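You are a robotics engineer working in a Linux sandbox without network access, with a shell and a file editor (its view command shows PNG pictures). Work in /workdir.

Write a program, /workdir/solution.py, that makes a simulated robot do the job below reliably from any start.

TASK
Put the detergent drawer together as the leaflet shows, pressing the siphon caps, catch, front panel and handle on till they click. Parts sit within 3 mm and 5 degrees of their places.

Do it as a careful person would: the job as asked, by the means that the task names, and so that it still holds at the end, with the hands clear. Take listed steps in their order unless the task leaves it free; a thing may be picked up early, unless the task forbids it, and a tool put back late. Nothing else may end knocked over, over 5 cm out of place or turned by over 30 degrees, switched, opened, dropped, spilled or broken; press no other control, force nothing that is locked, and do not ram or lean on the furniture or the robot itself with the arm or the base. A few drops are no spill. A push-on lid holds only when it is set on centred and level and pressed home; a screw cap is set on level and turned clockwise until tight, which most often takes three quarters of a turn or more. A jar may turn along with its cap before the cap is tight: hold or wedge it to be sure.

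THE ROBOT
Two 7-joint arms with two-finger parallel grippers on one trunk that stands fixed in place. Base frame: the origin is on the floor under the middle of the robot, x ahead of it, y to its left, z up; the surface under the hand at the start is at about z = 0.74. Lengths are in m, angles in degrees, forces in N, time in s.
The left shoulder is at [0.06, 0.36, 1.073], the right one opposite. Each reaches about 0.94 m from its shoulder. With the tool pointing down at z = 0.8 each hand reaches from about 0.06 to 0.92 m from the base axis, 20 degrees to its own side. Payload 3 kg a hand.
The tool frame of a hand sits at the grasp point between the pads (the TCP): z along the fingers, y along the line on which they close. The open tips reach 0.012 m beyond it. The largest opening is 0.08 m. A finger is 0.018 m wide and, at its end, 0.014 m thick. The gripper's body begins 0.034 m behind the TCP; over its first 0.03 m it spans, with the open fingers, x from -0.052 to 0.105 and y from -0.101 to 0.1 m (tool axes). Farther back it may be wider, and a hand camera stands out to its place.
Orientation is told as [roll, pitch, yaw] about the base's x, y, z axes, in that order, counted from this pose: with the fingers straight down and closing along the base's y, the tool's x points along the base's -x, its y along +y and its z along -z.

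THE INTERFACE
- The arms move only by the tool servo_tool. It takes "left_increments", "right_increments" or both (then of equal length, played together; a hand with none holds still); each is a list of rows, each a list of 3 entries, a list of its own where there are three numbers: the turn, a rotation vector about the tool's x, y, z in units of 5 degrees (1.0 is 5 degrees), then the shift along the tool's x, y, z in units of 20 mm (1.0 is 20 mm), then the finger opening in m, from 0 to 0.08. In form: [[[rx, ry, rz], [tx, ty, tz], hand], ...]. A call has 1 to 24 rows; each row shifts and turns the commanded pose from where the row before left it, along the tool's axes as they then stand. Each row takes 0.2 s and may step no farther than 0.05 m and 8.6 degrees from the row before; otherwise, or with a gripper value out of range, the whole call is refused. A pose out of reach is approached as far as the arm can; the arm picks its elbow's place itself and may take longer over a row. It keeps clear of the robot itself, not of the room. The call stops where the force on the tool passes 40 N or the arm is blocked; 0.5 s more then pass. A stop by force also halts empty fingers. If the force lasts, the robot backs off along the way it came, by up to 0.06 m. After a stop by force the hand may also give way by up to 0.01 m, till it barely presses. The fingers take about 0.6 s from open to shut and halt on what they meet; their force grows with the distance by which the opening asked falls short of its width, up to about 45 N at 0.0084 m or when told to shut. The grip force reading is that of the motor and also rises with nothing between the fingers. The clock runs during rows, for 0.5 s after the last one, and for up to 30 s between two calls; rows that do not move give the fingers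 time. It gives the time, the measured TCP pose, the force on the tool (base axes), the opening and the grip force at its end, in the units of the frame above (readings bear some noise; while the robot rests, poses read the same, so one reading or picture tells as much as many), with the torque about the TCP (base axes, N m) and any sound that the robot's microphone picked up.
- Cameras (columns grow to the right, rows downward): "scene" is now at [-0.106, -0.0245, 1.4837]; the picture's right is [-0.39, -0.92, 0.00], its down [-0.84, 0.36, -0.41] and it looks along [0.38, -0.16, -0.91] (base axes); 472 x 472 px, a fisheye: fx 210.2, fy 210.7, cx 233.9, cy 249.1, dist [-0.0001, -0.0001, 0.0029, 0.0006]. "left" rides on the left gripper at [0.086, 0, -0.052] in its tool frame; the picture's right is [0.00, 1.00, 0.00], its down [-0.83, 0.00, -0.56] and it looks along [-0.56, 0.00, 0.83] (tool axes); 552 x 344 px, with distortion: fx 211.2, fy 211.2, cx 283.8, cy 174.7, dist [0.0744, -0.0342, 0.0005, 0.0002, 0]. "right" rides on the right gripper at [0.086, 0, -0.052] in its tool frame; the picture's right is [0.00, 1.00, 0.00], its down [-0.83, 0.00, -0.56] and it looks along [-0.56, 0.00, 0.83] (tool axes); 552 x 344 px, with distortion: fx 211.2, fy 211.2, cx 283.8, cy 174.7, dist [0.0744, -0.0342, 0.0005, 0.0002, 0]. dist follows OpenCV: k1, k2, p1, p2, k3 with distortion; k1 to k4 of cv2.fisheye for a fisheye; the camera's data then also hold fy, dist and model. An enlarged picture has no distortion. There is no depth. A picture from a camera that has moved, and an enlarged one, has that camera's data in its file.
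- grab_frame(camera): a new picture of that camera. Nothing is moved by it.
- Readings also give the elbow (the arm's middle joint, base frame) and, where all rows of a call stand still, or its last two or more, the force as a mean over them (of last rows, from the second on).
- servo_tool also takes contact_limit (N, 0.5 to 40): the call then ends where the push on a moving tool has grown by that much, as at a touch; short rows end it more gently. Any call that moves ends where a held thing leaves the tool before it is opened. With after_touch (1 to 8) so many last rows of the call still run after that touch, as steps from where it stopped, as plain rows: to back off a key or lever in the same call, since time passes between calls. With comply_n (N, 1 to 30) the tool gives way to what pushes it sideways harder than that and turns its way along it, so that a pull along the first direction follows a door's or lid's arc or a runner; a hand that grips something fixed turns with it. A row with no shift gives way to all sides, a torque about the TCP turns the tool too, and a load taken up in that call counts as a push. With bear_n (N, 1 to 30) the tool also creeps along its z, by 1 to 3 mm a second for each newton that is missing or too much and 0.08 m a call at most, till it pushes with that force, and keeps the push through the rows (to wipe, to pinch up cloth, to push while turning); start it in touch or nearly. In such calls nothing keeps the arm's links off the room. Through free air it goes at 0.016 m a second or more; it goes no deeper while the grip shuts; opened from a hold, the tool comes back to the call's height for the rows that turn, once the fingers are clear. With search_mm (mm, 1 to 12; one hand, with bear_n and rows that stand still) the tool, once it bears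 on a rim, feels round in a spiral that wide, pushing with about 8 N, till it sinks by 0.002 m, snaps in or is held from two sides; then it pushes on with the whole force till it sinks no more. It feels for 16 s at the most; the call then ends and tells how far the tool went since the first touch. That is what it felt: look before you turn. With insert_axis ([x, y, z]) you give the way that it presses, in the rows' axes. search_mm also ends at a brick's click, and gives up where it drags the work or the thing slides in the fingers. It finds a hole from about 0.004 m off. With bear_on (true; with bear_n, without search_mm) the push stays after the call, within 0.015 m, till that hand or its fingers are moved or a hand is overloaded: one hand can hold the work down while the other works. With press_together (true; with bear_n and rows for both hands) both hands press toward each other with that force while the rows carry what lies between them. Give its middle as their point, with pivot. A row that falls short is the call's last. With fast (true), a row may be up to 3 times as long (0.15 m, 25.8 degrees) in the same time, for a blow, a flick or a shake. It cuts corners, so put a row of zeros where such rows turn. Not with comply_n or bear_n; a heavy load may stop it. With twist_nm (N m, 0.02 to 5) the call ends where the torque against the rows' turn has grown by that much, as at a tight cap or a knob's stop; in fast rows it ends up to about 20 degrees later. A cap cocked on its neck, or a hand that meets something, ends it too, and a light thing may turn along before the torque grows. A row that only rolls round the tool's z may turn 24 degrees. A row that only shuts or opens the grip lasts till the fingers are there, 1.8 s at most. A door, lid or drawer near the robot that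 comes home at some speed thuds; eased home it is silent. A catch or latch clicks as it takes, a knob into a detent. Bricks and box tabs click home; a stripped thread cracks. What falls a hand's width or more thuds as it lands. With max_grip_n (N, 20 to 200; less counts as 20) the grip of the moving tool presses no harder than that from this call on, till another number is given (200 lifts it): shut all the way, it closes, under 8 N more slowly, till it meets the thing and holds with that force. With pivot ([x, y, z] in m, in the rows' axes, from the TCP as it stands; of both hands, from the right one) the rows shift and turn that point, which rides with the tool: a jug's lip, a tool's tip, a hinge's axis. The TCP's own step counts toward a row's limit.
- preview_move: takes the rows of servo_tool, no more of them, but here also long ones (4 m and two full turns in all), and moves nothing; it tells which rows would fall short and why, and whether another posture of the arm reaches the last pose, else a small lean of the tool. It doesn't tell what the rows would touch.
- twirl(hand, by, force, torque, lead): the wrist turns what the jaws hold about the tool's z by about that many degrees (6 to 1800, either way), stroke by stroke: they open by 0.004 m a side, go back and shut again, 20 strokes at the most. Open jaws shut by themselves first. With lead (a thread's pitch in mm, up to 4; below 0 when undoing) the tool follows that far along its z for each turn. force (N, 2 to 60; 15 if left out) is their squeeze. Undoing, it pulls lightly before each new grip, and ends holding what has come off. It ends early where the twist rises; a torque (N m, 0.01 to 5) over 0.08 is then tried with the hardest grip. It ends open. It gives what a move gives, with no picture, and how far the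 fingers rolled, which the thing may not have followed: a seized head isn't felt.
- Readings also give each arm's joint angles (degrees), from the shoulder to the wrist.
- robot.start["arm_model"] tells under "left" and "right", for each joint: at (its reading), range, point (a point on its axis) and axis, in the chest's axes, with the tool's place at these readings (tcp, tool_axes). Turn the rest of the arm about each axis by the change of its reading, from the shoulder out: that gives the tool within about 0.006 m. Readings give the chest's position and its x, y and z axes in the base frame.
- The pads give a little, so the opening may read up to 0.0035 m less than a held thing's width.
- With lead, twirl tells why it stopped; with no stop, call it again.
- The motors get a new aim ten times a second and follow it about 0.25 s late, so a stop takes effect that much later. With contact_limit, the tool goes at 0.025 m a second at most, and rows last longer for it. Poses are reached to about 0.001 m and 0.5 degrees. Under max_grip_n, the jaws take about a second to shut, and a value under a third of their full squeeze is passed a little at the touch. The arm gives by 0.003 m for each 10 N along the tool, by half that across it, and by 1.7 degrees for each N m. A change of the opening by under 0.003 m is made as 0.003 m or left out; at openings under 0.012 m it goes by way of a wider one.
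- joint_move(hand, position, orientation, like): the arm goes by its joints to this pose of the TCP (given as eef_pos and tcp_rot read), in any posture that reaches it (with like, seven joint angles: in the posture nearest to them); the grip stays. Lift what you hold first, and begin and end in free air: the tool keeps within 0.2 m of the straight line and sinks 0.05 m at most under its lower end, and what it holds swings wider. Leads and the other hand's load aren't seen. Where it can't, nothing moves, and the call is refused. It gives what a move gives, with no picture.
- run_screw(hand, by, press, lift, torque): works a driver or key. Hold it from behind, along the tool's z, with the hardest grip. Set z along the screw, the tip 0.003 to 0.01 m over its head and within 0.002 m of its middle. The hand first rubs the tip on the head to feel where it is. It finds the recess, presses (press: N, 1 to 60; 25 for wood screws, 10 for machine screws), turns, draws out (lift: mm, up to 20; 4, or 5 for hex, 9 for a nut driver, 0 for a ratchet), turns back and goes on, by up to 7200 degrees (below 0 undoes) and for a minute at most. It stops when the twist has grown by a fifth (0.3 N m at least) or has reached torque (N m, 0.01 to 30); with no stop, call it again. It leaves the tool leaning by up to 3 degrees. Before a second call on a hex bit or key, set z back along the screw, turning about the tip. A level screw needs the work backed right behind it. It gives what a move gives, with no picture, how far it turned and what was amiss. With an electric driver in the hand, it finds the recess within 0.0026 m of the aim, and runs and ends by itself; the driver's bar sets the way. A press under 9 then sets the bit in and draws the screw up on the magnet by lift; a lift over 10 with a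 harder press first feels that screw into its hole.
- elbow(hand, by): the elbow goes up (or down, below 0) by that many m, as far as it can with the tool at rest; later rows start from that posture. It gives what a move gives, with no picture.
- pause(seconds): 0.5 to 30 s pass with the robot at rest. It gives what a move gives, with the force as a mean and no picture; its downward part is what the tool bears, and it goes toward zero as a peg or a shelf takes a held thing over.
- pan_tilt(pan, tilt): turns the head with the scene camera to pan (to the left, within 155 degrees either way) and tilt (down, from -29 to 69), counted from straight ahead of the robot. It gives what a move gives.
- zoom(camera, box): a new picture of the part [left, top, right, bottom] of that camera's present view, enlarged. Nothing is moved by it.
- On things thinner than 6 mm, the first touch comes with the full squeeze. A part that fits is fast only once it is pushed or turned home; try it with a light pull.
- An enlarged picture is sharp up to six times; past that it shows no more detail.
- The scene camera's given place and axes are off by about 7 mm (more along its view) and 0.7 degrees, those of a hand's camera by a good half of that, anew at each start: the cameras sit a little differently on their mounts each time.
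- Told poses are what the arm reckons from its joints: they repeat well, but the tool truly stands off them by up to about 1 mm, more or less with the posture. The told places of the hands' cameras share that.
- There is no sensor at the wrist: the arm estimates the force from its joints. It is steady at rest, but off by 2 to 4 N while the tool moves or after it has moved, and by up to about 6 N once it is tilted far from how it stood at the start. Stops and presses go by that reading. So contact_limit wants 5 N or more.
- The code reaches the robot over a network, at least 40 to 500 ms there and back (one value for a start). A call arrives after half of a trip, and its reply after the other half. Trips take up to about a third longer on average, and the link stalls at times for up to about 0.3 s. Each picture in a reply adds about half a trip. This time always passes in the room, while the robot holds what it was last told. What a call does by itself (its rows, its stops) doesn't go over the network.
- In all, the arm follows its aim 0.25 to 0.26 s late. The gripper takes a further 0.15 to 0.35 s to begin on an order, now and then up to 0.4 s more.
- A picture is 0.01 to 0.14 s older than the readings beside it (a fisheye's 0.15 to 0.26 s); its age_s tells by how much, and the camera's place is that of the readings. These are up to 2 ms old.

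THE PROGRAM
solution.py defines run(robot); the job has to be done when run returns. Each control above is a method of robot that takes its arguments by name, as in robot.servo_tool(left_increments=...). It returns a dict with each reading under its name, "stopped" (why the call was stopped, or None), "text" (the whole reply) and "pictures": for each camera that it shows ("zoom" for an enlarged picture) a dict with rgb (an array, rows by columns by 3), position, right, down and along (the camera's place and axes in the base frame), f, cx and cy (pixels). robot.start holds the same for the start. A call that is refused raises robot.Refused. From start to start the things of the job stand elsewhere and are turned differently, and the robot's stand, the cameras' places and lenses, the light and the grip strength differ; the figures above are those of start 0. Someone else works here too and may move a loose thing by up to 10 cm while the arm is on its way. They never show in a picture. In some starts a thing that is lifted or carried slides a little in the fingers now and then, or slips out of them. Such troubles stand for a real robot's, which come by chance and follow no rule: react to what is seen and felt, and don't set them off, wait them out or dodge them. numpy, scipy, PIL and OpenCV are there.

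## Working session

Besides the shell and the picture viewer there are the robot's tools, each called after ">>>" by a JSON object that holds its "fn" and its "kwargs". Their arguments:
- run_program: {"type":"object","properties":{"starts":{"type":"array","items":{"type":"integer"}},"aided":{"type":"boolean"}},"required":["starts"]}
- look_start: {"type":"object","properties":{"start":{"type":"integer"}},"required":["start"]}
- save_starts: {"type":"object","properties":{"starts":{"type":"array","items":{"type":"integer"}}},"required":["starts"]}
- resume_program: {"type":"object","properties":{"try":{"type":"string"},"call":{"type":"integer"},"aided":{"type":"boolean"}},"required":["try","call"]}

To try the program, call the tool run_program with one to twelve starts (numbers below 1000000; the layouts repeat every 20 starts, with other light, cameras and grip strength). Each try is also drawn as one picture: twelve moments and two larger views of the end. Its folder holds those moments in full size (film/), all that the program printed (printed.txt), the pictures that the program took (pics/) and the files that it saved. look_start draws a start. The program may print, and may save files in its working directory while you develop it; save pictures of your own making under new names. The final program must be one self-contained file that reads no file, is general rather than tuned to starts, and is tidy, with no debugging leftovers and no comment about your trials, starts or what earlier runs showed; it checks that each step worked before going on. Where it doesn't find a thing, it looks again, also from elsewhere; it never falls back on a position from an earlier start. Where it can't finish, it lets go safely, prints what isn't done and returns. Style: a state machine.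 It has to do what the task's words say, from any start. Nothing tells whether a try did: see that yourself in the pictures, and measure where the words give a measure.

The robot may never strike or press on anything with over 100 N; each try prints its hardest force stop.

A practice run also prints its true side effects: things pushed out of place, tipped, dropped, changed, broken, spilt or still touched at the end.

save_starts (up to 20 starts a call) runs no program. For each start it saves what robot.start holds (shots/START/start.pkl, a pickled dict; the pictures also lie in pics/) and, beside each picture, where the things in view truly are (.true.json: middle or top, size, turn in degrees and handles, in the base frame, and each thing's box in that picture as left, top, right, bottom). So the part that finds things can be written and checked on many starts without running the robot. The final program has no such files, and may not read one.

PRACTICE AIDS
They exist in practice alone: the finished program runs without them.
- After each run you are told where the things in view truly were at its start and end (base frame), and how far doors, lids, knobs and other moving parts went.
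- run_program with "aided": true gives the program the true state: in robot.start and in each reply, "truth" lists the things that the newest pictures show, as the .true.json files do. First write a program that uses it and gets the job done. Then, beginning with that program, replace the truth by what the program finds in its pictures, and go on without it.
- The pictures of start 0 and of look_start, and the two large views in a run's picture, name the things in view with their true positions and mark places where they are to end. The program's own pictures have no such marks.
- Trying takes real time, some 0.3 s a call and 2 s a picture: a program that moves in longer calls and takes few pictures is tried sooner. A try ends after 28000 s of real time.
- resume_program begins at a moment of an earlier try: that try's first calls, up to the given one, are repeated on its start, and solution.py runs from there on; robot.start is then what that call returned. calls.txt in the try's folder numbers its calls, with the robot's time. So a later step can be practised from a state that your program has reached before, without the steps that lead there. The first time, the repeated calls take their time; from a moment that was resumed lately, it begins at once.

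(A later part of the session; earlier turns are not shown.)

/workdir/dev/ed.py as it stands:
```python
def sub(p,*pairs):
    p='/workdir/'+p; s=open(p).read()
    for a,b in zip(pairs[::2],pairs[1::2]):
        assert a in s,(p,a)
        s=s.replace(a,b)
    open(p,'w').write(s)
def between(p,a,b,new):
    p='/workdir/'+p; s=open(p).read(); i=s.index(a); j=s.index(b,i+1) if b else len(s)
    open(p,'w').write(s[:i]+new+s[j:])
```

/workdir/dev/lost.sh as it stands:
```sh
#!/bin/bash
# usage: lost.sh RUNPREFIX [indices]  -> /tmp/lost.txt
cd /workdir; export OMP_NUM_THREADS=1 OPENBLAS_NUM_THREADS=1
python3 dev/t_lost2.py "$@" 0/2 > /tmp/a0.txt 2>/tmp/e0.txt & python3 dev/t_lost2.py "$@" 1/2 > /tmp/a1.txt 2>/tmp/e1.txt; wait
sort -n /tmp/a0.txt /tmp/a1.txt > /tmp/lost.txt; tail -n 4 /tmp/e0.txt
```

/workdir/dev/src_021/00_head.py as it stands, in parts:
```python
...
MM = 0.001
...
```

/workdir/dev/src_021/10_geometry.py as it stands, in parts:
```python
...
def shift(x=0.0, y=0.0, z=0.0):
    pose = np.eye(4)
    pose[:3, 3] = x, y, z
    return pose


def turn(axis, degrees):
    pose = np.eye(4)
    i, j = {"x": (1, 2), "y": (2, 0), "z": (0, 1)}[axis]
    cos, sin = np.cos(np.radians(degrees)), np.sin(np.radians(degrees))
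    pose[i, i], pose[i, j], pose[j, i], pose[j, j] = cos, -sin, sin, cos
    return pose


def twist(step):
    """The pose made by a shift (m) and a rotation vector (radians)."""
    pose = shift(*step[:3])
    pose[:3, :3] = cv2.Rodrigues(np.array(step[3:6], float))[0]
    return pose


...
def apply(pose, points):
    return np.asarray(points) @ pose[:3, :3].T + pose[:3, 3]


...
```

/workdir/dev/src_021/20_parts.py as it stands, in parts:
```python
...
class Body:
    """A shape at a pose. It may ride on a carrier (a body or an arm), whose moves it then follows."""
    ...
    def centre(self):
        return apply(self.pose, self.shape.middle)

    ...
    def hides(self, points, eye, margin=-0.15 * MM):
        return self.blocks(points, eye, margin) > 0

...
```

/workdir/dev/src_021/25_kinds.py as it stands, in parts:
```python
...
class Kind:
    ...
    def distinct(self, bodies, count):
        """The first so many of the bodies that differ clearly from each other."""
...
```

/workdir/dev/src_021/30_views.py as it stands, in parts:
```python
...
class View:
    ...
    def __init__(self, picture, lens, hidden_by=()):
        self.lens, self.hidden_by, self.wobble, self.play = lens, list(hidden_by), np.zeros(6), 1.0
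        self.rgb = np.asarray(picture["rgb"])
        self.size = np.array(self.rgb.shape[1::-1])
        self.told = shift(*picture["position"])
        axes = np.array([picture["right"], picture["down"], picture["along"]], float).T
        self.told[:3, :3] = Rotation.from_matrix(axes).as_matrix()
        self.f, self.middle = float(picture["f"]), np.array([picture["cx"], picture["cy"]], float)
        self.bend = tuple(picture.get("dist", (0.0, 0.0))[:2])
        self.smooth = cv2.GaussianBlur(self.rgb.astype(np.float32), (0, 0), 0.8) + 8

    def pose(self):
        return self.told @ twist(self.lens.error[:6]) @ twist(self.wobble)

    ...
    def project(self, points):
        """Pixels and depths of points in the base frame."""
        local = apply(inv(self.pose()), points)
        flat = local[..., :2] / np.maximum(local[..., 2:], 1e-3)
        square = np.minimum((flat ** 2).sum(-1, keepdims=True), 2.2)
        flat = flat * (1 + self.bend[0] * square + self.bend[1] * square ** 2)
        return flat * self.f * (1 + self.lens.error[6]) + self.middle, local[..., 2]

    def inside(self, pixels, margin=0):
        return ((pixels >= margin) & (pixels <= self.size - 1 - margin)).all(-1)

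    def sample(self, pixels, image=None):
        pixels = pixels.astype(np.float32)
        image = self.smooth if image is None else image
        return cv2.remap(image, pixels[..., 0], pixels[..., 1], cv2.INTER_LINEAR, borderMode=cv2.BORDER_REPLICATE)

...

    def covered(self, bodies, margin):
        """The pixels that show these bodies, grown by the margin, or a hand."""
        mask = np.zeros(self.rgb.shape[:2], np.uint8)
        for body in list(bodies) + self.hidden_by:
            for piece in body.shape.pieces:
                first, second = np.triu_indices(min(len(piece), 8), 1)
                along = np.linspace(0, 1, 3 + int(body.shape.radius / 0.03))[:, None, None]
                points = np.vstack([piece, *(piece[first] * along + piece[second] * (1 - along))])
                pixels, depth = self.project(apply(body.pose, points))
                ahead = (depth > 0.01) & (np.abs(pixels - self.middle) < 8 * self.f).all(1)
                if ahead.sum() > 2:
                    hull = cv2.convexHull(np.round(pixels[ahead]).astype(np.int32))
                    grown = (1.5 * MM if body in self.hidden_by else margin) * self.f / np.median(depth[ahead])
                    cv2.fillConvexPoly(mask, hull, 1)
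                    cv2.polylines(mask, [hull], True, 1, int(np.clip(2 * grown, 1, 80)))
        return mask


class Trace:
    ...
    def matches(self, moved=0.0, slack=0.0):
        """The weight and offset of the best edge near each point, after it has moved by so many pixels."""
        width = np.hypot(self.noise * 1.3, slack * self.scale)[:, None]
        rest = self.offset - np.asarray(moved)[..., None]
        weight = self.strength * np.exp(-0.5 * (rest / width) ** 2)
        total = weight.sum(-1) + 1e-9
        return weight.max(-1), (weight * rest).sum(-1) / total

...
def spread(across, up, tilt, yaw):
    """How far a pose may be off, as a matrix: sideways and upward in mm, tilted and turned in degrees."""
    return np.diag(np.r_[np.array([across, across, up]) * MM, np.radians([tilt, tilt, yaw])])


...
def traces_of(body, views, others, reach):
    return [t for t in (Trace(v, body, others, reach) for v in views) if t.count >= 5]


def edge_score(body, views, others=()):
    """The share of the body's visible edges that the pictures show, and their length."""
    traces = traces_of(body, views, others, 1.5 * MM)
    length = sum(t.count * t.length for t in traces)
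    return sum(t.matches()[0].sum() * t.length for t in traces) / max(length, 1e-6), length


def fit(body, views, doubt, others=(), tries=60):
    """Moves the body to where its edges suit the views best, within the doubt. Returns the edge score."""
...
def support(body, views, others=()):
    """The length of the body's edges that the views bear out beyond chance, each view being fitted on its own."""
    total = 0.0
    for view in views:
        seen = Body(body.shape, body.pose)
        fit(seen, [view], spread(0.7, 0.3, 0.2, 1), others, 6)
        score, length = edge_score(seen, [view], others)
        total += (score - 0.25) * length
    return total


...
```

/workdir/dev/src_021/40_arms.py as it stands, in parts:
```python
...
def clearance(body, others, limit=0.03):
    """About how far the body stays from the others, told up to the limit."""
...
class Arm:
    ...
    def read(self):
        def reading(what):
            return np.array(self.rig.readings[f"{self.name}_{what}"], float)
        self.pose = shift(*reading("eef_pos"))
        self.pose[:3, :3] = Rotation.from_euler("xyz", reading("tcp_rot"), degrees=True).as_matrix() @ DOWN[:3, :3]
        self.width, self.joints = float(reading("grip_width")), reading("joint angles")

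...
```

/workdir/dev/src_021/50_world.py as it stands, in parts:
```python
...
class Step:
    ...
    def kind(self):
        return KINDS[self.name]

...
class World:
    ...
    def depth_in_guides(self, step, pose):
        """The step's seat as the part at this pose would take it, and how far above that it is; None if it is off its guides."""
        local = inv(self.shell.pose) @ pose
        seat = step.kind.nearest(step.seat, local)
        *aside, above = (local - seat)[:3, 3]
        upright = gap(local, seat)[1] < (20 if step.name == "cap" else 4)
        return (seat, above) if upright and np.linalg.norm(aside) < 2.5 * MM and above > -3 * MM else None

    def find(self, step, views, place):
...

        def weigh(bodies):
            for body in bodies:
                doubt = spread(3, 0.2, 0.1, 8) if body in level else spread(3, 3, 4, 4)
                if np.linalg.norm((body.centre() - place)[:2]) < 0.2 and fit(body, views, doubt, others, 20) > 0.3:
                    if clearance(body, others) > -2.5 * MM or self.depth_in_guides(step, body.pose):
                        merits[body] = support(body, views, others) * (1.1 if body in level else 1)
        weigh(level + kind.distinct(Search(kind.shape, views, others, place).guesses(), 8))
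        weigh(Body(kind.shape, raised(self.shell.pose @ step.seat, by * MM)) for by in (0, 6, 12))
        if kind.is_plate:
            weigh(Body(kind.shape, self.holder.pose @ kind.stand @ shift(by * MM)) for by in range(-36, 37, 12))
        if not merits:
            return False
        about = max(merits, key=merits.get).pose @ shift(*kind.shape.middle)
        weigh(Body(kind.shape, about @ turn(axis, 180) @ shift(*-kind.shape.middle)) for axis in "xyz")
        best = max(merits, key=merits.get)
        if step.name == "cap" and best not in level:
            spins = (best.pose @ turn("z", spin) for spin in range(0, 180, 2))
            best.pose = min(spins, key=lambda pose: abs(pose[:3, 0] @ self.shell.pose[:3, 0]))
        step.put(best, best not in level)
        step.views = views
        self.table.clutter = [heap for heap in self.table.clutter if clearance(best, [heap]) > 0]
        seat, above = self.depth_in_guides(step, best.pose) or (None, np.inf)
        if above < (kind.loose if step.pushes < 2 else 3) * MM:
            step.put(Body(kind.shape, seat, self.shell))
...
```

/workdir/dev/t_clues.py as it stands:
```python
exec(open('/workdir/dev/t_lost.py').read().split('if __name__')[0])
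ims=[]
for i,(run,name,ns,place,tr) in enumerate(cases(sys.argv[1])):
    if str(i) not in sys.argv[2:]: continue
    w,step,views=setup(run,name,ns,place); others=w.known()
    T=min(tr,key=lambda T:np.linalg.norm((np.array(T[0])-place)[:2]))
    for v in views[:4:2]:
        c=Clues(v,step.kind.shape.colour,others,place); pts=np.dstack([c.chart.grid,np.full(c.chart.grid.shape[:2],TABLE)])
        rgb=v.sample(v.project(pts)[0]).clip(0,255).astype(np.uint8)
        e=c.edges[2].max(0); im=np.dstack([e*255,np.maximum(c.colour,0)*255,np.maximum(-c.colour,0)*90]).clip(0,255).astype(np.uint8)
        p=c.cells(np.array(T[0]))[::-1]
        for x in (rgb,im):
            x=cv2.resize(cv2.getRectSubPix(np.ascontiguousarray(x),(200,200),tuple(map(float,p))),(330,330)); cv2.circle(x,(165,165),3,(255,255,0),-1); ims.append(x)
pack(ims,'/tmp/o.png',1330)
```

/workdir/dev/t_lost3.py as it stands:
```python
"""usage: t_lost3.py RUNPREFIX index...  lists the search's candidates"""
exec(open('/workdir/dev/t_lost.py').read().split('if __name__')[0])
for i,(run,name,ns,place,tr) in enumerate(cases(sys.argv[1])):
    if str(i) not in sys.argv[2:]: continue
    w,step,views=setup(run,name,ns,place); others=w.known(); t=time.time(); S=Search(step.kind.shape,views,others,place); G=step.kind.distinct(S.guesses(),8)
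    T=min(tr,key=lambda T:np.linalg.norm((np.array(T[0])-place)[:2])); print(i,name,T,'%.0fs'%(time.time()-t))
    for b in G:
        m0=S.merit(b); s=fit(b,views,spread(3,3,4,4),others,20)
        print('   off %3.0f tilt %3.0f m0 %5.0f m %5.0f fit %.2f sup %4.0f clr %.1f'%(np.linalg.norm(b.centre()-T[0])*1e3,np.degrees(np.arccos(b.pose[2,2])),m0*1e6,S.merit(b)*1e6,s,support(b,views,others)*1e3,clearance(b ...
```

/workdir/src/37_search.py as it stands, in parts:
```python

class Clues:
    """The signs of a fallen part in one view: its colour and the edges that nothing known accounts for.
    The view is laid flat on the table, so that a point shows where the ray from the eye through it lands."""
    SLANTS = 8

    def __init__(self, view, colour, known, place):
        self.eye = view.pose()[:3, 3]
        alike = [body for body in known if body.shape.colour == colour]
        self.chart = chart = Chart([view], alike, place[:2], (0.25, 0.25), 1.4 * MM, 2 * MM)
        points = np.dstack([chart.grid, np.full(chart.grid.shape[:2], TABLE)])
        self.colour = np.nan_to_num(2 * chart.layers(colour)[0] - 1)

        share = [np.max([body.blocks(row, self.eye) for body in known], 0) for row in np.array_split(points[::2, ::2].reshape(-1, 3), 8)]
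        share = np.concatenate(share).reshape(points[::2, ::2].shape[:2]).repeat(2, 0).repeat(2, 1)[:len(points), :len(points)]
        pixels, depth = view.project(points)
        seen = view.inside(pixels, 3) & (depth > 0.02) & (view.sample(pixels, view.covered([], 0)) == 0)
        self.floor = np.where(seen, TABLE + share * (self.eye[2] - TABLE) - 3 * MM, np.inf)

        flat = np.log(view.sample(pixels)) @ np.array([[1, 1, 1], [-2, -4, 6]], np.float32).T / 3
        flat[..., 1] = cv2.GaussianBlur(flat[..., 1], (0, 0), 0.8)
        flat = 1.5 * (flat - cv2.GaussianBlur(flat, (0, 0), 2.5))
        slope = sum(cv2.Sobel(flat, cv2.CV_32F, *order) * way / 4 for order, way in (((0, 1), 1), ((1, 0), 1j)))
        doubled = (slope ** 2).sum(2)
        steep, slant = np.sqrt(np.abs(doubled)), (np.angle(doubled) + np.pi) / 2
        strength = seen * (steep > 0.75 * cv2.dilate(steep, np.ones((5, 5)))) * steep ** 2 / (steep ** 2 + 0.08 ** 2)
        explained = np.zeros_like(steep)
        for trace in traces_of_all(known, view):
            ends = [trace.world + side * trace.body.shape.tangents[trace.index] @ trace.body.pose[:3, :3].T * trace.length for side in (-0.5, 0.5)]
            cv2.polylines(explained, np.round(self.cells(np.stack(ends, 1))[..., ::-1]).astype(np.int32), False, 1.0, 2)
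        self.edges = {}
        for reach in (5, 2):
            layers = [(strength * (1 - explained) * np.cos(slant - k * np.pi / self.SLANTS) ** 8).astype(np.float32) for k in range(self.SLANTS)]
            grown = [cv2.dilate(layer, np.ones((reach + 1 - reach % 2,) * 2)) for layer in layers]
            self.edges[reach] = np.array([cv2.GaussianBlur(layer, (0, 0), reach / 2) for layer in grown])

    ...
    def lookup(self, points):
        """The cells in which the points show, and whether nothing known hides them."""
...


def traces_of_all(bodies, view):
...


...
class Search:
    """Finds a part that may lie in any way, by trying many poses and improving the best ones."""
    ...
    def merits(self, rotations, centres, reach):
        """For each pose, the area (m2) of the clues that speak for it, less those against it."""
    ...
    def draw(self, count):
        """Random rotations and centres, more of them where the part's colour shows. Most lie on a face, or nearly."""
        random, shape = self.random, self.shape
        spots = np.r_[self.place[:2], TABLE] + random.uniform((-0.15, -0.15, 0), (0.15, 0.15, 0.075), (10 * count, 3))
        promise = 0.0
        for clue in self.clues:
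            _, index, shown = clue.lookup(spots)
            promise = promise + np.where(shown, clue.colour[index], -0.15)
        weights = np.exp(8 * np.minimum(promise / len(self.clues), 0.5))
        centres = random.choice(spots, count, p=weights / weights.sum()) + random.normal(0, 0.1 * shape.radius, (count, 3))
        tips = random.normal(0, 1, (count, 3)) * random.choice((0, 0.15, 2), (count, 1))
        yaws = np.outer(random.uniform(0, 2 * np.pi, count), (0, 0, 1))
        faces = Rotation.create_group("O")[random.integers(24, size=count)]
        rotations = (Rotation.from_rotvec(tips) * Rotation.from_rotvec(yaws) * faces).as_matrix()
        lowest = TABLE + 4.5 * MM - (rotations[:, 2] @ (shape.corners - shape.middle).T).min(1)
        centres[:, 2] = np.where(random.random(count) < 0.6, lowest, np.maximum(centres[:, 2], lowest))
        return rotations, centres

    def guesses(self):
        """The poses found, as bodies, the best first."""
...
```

View /tmp/o.png

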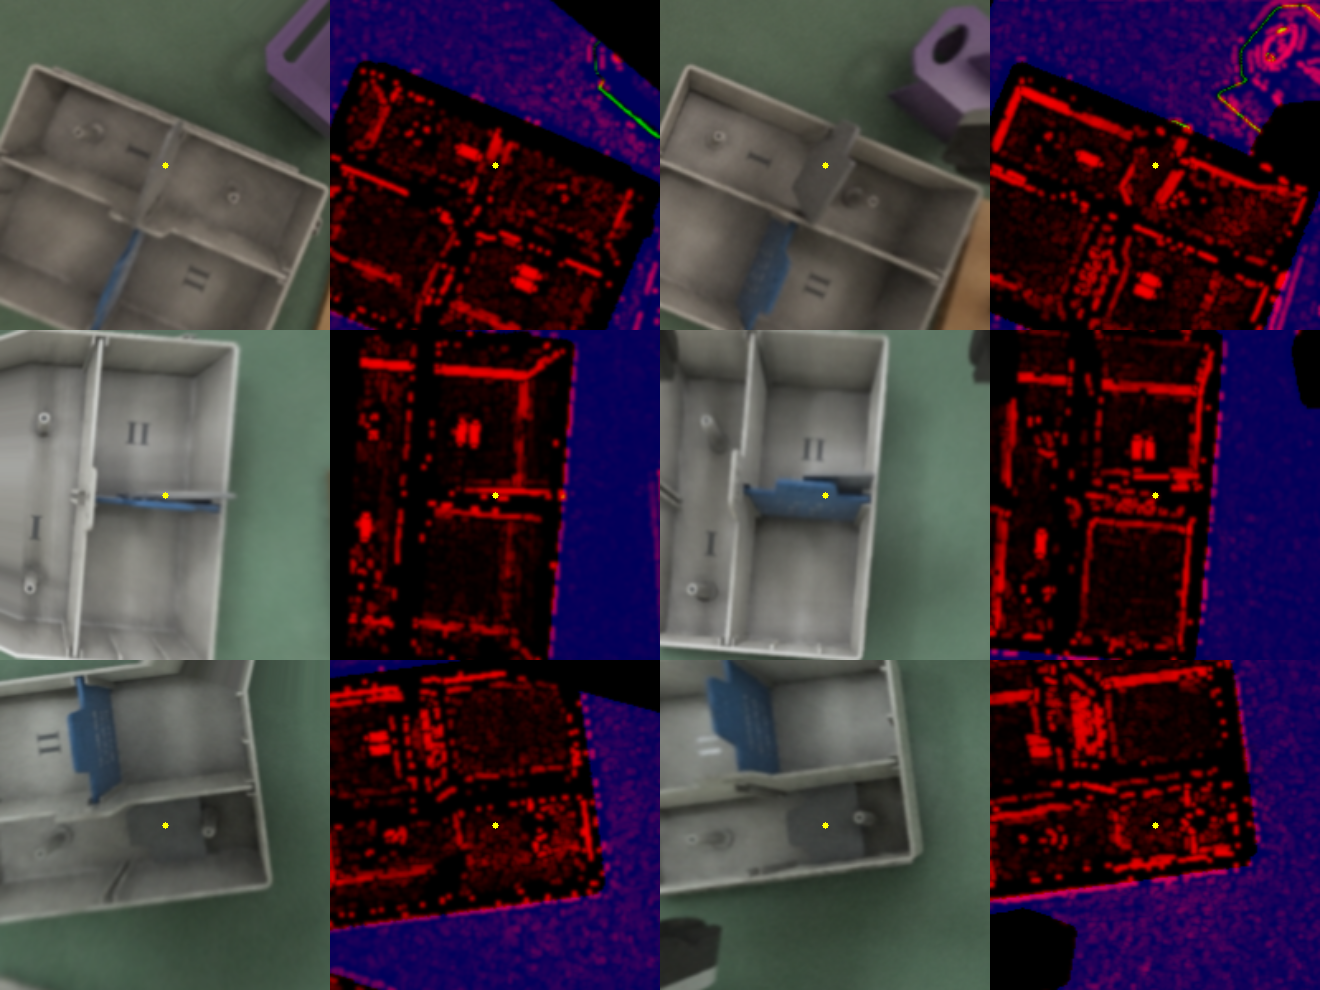

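```bash
cd /workdir && python3 - <<'E'
exec(open('dev/ed.py').read())
between('src/37_search.py','        for trace in traces_of_all(known, view):','        self.edges = {}','''        _, index, shown = self.lookup(np.vstack([apply(body.pose, body.shape.outline) for body in known]))
        explained[index[0][shown], index[1][shown]] = 1
        explained = cv2.dilate(explained, np.ones((3, 3)))
''')
between('src/37_search.py','def traces_of_all','class Room','')
E
python3 dev/t_lost3.py 019 9 10 11 20 34 41 | awk '/^[0-9]/{n=0} n++<5'; python3 dev/t_clues.py 019 11 34 41
```

```text
9 short divider ([0.625, 0.06, 0.796], 83.0, 71) 8s
   off   3 tilt  20 m0  1195 m  1009 fit 0.39 sup  155 clr -1.4
   off 122 tilt 109 m0  1032 m   246 fit 0.20 sup  -31 clr -2.0
   off 126 tilt  24 m0  1026 m   636 fit 0.18 sup  -29 clr 1.8
   off 127 tilt  93 m0   988 m   566 fit 0.21 sup  -40 clr 0.5
10 short divider ([0.532, 0.072, 0.796], 157.0, 68) 8s
   off   3 tilt  25 m0  1291 m  1183 fit 0.30 sup   62 clr -0.8
   off   8 tilt  90 m0   914 m   602 fit 0.20 sup  -50 clr -0.7
   off  65 tilt  88 m0   890 m  -114 fit 0.21 sup  -32 clr -0.9
   off  66 tilt 166 m0   820 m  -195 fit 0.22 sup  -22 clr -1.6
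11 short divider ([0.532, 0.072, 0.796], 157.0, 68) 8s
   off  75 tilt  15 m0  1117 m   936 fit 0.24 sup   -8 clr 0.1
   off  84 tilt   2 m0  1043 m -1903 fit 0.36 sup  123 clr -0.1
   off  75 tilt 124 m0  1019 m   628 fit 0.27 sup   -5 clr -2.0
   off  69 tilt 112 m0   994 m  -900 fit 0.25 sup    0 clr -1.4
20 catch ([0.697, -0.135, 0.759], -74.0, 0) 7s
   off   7 tilt 101 m0  2458 m  1759 fit 0.23 sup    4 clr -3.9
   off   8 tilt  94 m0  2365 m  1763 fit 0.25 sup   16 clr -4.5
   off   2 tilt   3 m0  2292 m    86 fit 0.38 sup   90 clr -1.7
   off   6 tilt  96 m0  2208 m   555 fit 0.21 sup  -19 clr -4.8
34 short divider ([0.609, -0.089, 0.775], 7.0, 90) 8s
   off   1 tilt  90 m0  1241 m  1201 fit 0.39 sup  157 clr -0.0
   off   1 tilt 179 m0  1209 m  1177 fit 0.34 sup  109 clr -0.5
   off   1 tilt  92 m0  1107 m   855 fit 0.30 sup   56 clr -0.1
   off  22 tilt  90 m0  1048 m   647 fit 0.18 sup  -65 clr 0.0
41 short divider ([0.701, 0.001, 0.747], 8.0, 93) 8s
   off 157 tilt 122 m0  1628 m   526 fit 0.27 sup   21 clr -1.7
   off 158 tilt 126 m0  1337 m   592 fit 0.25 sup   12 clr -1.6
   off 157 tilt 137 m0  1271 m   -32 fit 0.20 sup  -29 clr -1.6
   off 105 tilt   1 m0  1166 m -1881 fit 0.31 sup   81 clr -0.9
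```

View /tmp/o.png

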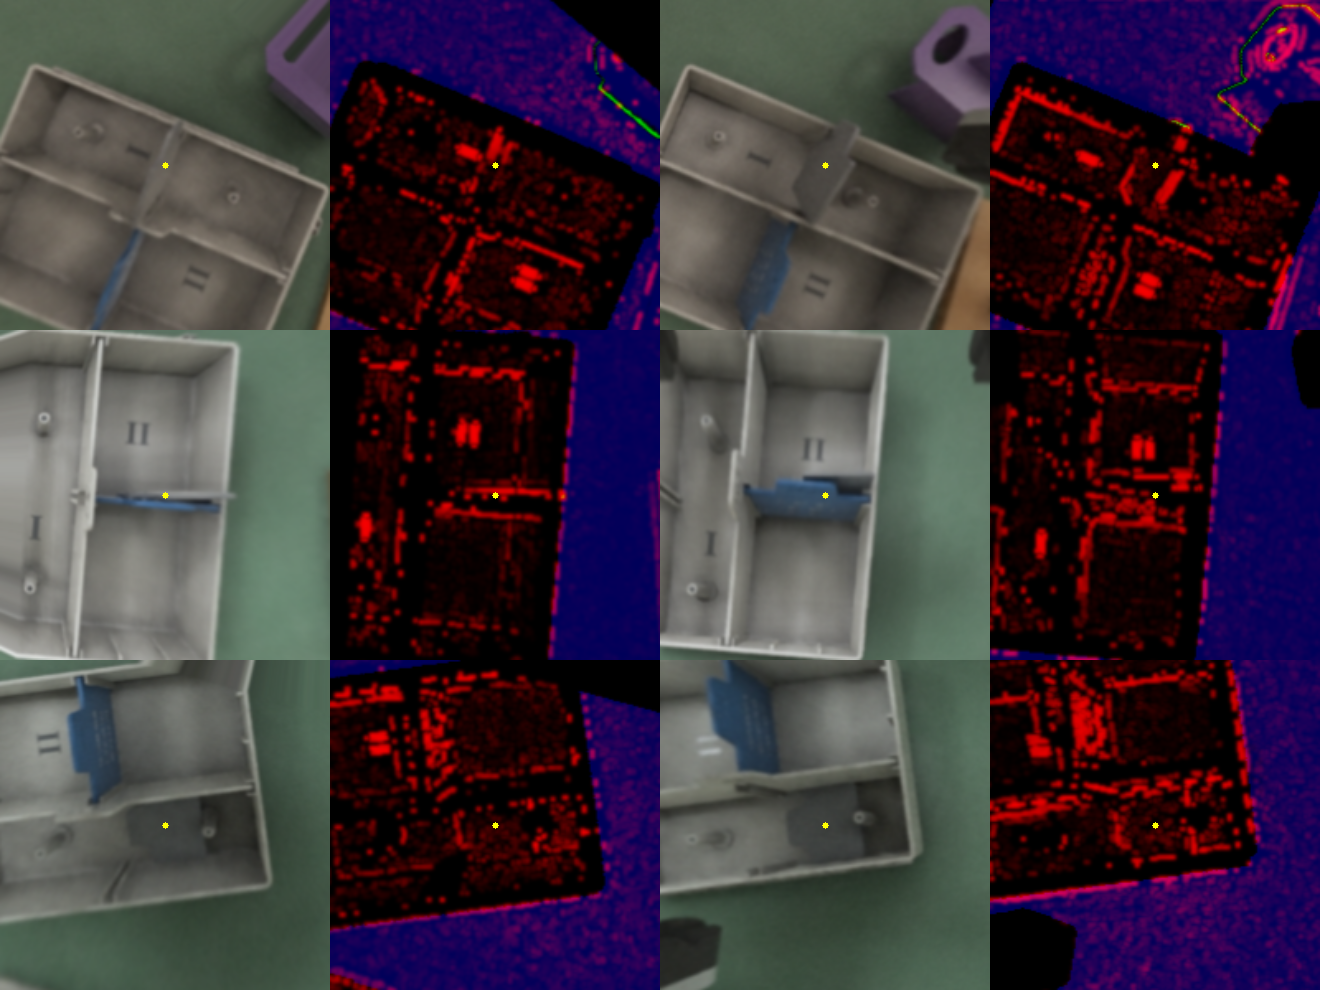

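```bash
cd /workdir && python3 - <<'E'
exec(open('dev/ed.py').read())
between('src/37_search.py','        explained = np.zeros_like(steep)','        self.edges = {}','''        strength *= view.sample(pixels, view.unexplained)
''')
sub('src/37_search.py',"(strength * (1 - explained) * np.cos","(strength * np.cos",
"        self.eye = view.pose()[:3, 3]\n","        self.eye = view.pose()[:3, 3]\n        view.explain(known)\n")
sub('src/30_views.py','''    def covered(self, bodies, margin):''','''    def explain(self, bodies):
        """Notes the pixels that lie on the edges and creases of these bodies."""
        points = np.vstack([apply(body.pose, body.shape.outline) for body in bodies])
        for body in bodies:
            points = points[~body.hides(points, self.pose()[:3, 3], -0.3 * MM)]
        pixels, depth = self.project(points)
        self.unexplained = np.ones(self.rgb.shape[:2], np.float32)
        for pixel in np.round(4 * pixels[self.inside(pixels) & (depth > 0.02)]).astype(int).tolist():
            cv2.circle(self.unexplained, pixel, 7, 0.0, -1, shift=2)

    def covered(self, bodies, margin):''',
'''        self.smooth = cv2.GaussianBlur(self.rgb.astype(np.float32), (0, 0), 0.8) + 8
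''','''        self.smooth = cv2.GaussianBlur(self.rgb.astype(np.float32), (0, 0), 0.8) + 8
        self.unexplained = np.ones(self.rgb.shape[:2], np.float32)
''',
'''        score, length = edge_score(seen, [view], others)
        total += (score - 0.25) * length
''','''        for trace in traces_of(seen, [view], others, 1.5 * MM):
            total += (trace.matches()[0] - 0.2) @ view.sample(trace.pixels[None], view.unexplained)[0] * trace.length
''')
E
python3 dev/t_lost3.py 019 9 10 11 20 34 41 | awk '/^[0-9]/{n=0} n++<6'
```

```text
9 short divider ([0.625, 0.06, 0.796], 83.0, 71) 8s
   off   2 tilt  71 m0  1086 m  1020 fit 0.45 sup  168 clr -0.4
   off 123 tilt 109 m0  1019 m   254 fit 0.19 sup   -2 clr -2.0
   off   3 tilt  20 m0   967 m  1056 fit 0.39 sup  120 clr -1.3
   off  11 tilt 102 m0   934 m   605 fit 0.34 sup   45 clr -0.8
   off 114 tilt  23 m0   896 m   452 fit 0.21 sup    5 clr 1.2
10 short divider ([0.532, 0.072, 0.796], 157.0, 68) 8s
   off   3 tilt  22 m0  1273 m  1068 fit 0.32 sup   87 clr -0.6
   off   8 tilt  57 m0  1016 m   874 fit 0.24 sup    3 clr -1.3
   off   6 tilt 161 m0   801 m   378 fit 0.24 sup   37 clr -1.3
   off  13 tilt 118 m0   621 m   316 fit 0.20 sup  -21 clr -0.8
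   off   3 tilt  81 m0   615 m   693 fit 0.24 sup   23 clr -1.3
11 short divider ([0.532, 0.072, 0.796], 157.0, 68) 8s
   off  70 tilt  13 m0   961 m  -111 fit 0.20 sup  -35 clr 4.4
   off  65 tilt 111 m0   895 m   -40 fit 0.22 sup  -33 clr -1.4
   off  74 tilt 138 m0   795 m   506 fit 0.24 sup   26 clr 1.1
   off  14 tilt 114 m0   755 m   464 fit 0.25 sup   24 clr -0.8
   off  70 tilt 165 m0   745 m -1097 fit 0.21 sup  -56 clr -1.5
20 catch ([0.697, -0.135, 0.759], -74.0, 0) 8s
   off   8 tilt  95 m0  2513 m  2140 fit 0.23 sup   52 clr -4.9
   off   6 tilt 104 m0  2500 m  1881 fit 0.23 sup   49 clr -4.4
   off  11 tilt  72 m0  2337 m  1069 fit 0.19 sup   13 clr -4.0
   off   2 tilt   2 m0  2276 m   247 fit 0.38 sup  117 clr -1.3
   off   8 tilt  95 m0  2243 m  1923 fit 0.23 sup   46 clr -5.0
34 short divider ([0.609, -0.089, 0.775], 7.0, 90) 8s
   off  29 tilt   7 m0  1120 m   101 fit 0.19 sup  -42 clr -1.5
   off  14 tilt  99 m0  1084 m   323 fit 0.17 sup  -53 clr -1.4
   off  15 tilt 168 m0  1036 m  -574 fit 0.12 sup  -47 clr -1.5
   off   1 tilt 179 m0  1035 m  1031 fit 0.34 sup   84 clr -0.5
   off  13 tilt   5 m0  1014 m -3525 fit 0.14 sup  -17 clr -1.5
41 short divider ([0.701, 0.001, 0.747], 8.0, 93) 8s
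   off 154 tilt 112 m0  1600 m   598 fit 0.28 sup  -12 clr -1.4
   off 158 tilt 133 m0  1326 m   -22 fit 0.21 sup  -49 clr -1.7
   off 154 tilt 135 m0  1286 m   551 fit 0.22 sup  -21 clr -0.5
   off   2 tilt  94 m0  1083 m   561 fit 0.29 sup   91 clr -0.3
   off 159 tilt  68 m0  1073 m   655 fit 0.28 sup   -1 clr -1.6
```

```bash
cd /workdir && python3 - <<'E'
exec(open('dev/ed.py').read())
sub('src/50_world.py',
'''        def weigh(bodies):
            for body in bodies:
                doubt = spread(3, 0.2, 0.1, 8) if body in level else spread(3, 3, 4, 4)
                if np.linalg.norm((body.centre() - place)[:2]) < 0.2 and fit(body, views, doubt, others, 20) > 0.3:
                    if clearance(body, others) > -2.5 * MM or self.depth_in_guides(step, body.pose):
                        merits[body] = support(body, views, others) * (1.1 if body in level else 1)
        weigh(level + kind.distinct(Search(kind.shape, views, others, place).guesses(), 8))
''','''        def weigh(bodies):
            for body in bodies:
                doubt = spread(3, 0.2, 0.1, 8) if body in level else spread(3, 3, 4, 4)
                if np.linalg.norm((body.centre() - place)[:2]) < 0.2 and fit(body, views, doubt, others, 20) > 0.23:
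                    if -2.5 * MM < clearance(body, others) or self.depth_in_guides(step, body.pose):
                        merits[body] = support(body, views, others) * (1.1 if body in level else 1)
        weigh(level + kind.distinct(Search(kind.shape, views, others, place).guesses(), 16))
''',
'''        if not merits:
            return False
        about = max(merits, key=merits.get).pose @ shift(*kind.shape.middle)
        weigh(Body(kind.shape, about @ turn(axis, 180) @ shift(*-kind.shape.middle)) for axis in "xyz")
        best = max(merits, key=merits.get)
''','''        for body in sorted(merits, key=merits.get)[-1:]:
            about = body.pose @ shift(*kind.shape.middle)
            weigh(Body(kind.shape, about @ twist(np.r_[0, 0, 0, face]) @ shift(*-kind.shape.middle)) for face in FACES.as_rotvec())
        best = max(merits, key=merits.get, default=None)
        self.note = best and "sup %.0f fit %.2f" % (merits[best] * 1e3, edge_score(best, views, others)[0])
        if best is None or merits[best] < 0.06:
            return False
''')
sub('src/37_search.py','''        faces = Rotation.create_group("O")[random.integers(24, size=count)]
        rotations = (Rotation.from_rotvec(tips) * Rotation.from_rotvec(yaws) * faces).as_matrix()
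''','''        rotations = (Rotation.from_rotvec(tips) * Rotation.from_rotvec(yaws) * FACES[random.integers(24, size=count)]).as_matrix()
''','''

class Clues:''','''

FACES = Rotation.create_group("O")      # the turns that bring a box onto each of its faces


class Clues:''')
E
dev/lost.sh 019; cat /tmp/lost.txt; grep -c " ok " /tmp/lost.txt
```

```text
0 80 flap ok off 2 tilt 90/90 level sup 810 fit 0.67 10s
1 80 flap ok off 1 tilt 90/90 level sup 790 fit 0.61 9s
2 80 cap ok off 1 tilt 0/0 level sup 332 fit 0.65 10s
3 80 insert ok off 1 tilt 0/0 level sup 1200 fit 0.65 11s
4 80 handle ok off 1 tilt 49/49 askew sup 956 fit 0.56 10s
5 81 long divider ok off 2 tilt 0/0 askew sup 1302 fit 0.53 11s
6 81 cap ok off 1 tilt 85/84 level sup 308 fit 0.56 9s
7 81 catch ok off 1 tilt 90/90 level sup 313 fit 0.54 10s
8 81 panel ok off 2 tilt 59/59 askew sup 1837 fit 0.53 11s
9 82 short divider ok off 2 tilt 71/71 askew sup 168 fit 0.45 11s
10 82 short divider ok off 3 tilt 68/68 askew sup 135 fit 0.38 11s
11 82 short divider none (truth 51 mm from place) sup 43 fit 0.29 11s
12 82 short divider WRONG off 133 tilt 138/68 askew sup 73 fit 0.30 10s
13 82 cap ok off 1 tilt 85/85 level sup 341 fit 0.52 10s
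14 82 insert ok off 1 tilt 0/0 level sup 1129 fit 0.60 11s
15 82 panel ok off 1 tilt 0/0 askew sup 1443 fit 0.60 12s
16 83 long divider ok off 1 tilt 106/106 askew sup 1751 fit 0.69 11s
17 83 short divider ok off 1 tilt 1/0 askew sup 357 fit 0.50 10s
18 83 cap ok off 2 tilt 180/180 level sup 181 fit 0.42 8s
19 83 insert ok off 1 tilt 0/0 level sup 1132 fit 0.64 10s
20 83 catch ok off 2 tilt 2/0 askew sup 117 fit 0.38 10s
21 83 catch none (truth 94 mm from place) None 7s
22 83 catch none (truth 333 mm from place) None 8s
23 84 cap ok off 1 tilt 0/0 level sup 320 fit 0.59 9s
24 84 catch ok off 1 tilt 0/0 level sup 401 fit 0.62 10s
25 84 panel ok off 1 tilt 0/0 askew sup 1516 fit 0.62 12s
26 84 handle ok off 1 tilt 140/140 askew sup 639 fit 0.43 13s
27 85 long divider ok off 1 tilt 10/10 askew sup 748 fit 0.46 11s
28 85 long divider ok off 1 tilt 0/0 seat sup 825 fit 0.51 11s
29 85 flap ok off 1 tilt 0/0 seat sup 206 fit 0.42 10s
30 85 insert ok off 1 tilt 64/63 askew sup 888 fit 0.50 11s
31 85 panel ok off 0 tilt 4/4 askew sup 1464 fit 0.62 11s
32 85 handle ok off 1 tilt 180/180 level sup 1373 fit 0.54 11s
33 86 flap ok off 2 tilt 1/1 askew sup 474 fit 0.45 9s
34 86 short divider ok off 1 tilt 90/90 askew sup 90 fit 0.39 10s
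35 86 short divider none (truth 45 mm from place) sup 55 fit 0.33 10s
36 86 short divider none (truth 280 mm from place) sup -2 fit 0.28 10s
37 86 insert ok off 2 tilt 64/63 askew sup 870 fit 0.48 10s
38 86 cap ok off 0 tilt 1/0 askew sup 152 fit 0.55 9s
39 86 cap none (truth 105 mm from place) None 8s
40 86 cap ok off 1 tilt 1/0 askew sup 207 fit 0.55 9s
41 87 short divider ok off 2 tilt 94/93 askew sup 91 fit 0.29 10s
42 87 short divider WRONG off 114 tilt 111/93 askew sup 88 fit 0.24 10s
43 87 short divider WRONG off 86 tilt 87/90 askew sup 67 fit 0.24 10s
44 87 short divider WRONG off 105 tilt 96/90 askew sup 164 fit 0.31 11s
45 87 short divider none (truth 102 mm from place) None 9s
46 87 short divider WRONG off 96 tilt 11/90 askew sup 63 fit 0.28 11s
47 87 cap ok off 1 tilt 81/85 askew sup 184 fit 0.47 10s
48 87 insert none (truth 229 mm from place) None 9s
49 87 handle ok off 1 tilt 0/0 level sup 1034 fit 0.56 11s
37
```

```bash
cd /workdir && python3 - <<'E'
exec(open('dev/ed.py').read())
sub('src/50_world.py','''        self.note = best and "sup %.0f fit %.2f" % (merits[best] * 1e3, edge_score(best, views, others)[0])
        if best is None or merits[best] < 0.06:''','''        if best is None or merits[best] < 0.02 * len(views):''')
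E
cat dev/t_plan.py | head -5; (timeout 550 python3 dev/t_plan.py 0 8 11 14 17 > /tmp/p0.txt 2>&1 &  timeout 550 python3 dev/t_plan.py 18 3 5 > /tmp/p1.txt 2>&1; wait); cut -c1-300 /tmp/p0.txt /tmp/p1.txt; python3 dev/build.py dev/log.py
```

```text
exec(open('/workdir/dev/fake.py').read())
def load_world(n):
    d=pickle.load(open(f'/workdir/dev/worlds/{n}.pkl','rb')); _,tr=survey(n)
    w=World(); w.table=d['table']; w.leaflet=[Body(SHAPES['leaflet'],p) for p in d['leaflet']]
    T={t['name']:t for t in tr}
0 lon:L0>0 fla:L0>0 sho:L0>0 [L48>37 0.46,-0.03] cap:R0>0 cap:R0>0 ins:R0>0 cat:R8>8(1.7) pan:L0>0 han:R0>0 2s
8 lon:R0>0 fla:R0>0(1.8) sho:R0>0 [R5>5 0.54,-0.55] [R40>40 0.55,-0.57] cap:R0>0 cap:R0>0 ins:R0>0 [R45>35 0.55,-0.06] cat:R0>0 pan:R8>8(1.5) han:R0>0 3s
11 lon:L8>8(1.9) SLIDE(r -10,-0,75 1s) fla:L0>0 sho:L0>0 cap:R0>0 cap:R0>0 ins:R0>0 cat:R0>0 SLIDE(r -0,-0,30 1s) pan:L0>0 han:R0>0 3s
14 SLIDE(r -10,12,-0 1s) lon:L0>0 fla:L0>0 sho:L0>0 [L5>5 0.63,0.52] [L33>43 0.64,0.51] cap:L0>0 cap:R0>0 ins:R0>0 cat:R15>15(3.0) pan:L8>8 han:R0>0 3s
17 lon:L0>0 fla:L0>0 sho:L0>0 cap:R0>0 cap:R0>0 [R37>37 0.64,-0.42] ins:R0>0 cat:R0>0 pan:L8>8 han:R0>0 2s
18 lon:L0>0 fla:L0>0 sho:L0>0 SLIDE(l -6,-0,0 69s) [R33>52 0.64,-0.30] cap:R0>0 cap:R0>0 ins:R15>15(3.6) [R0>0 0.61,-0.12] cat:L0>0 pan:L0>0 [R23>23 0.64,-0.15] han:R0>0 72s
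3 lon:L0>0 fla:L0>0 sho:R0>0 [R5>5 0.61,-0.49] [R48>37 0.61,-0.51] cap:R0>0 [R5>5 0.61,-0.49] [R48>37 0.61,-0.51] cap:R0>0 ins:R0>0 SLIDE(r -4,-2,0 1s) cat:R0>0 pan:L0>0 han:R8>8(1.6) 4s
5 lon:R0>0 fla:L0>0 sho:R0>0 [R3>3 0.48,-0.56] [R48>37 0.49,-0.57] cap:R0>0 cap:R0>0 ins:R0>0 [L30>50 0.64,-0.06] cat:R0>0 pan:L0>0 han:R0>0 3s
2386 lines
```

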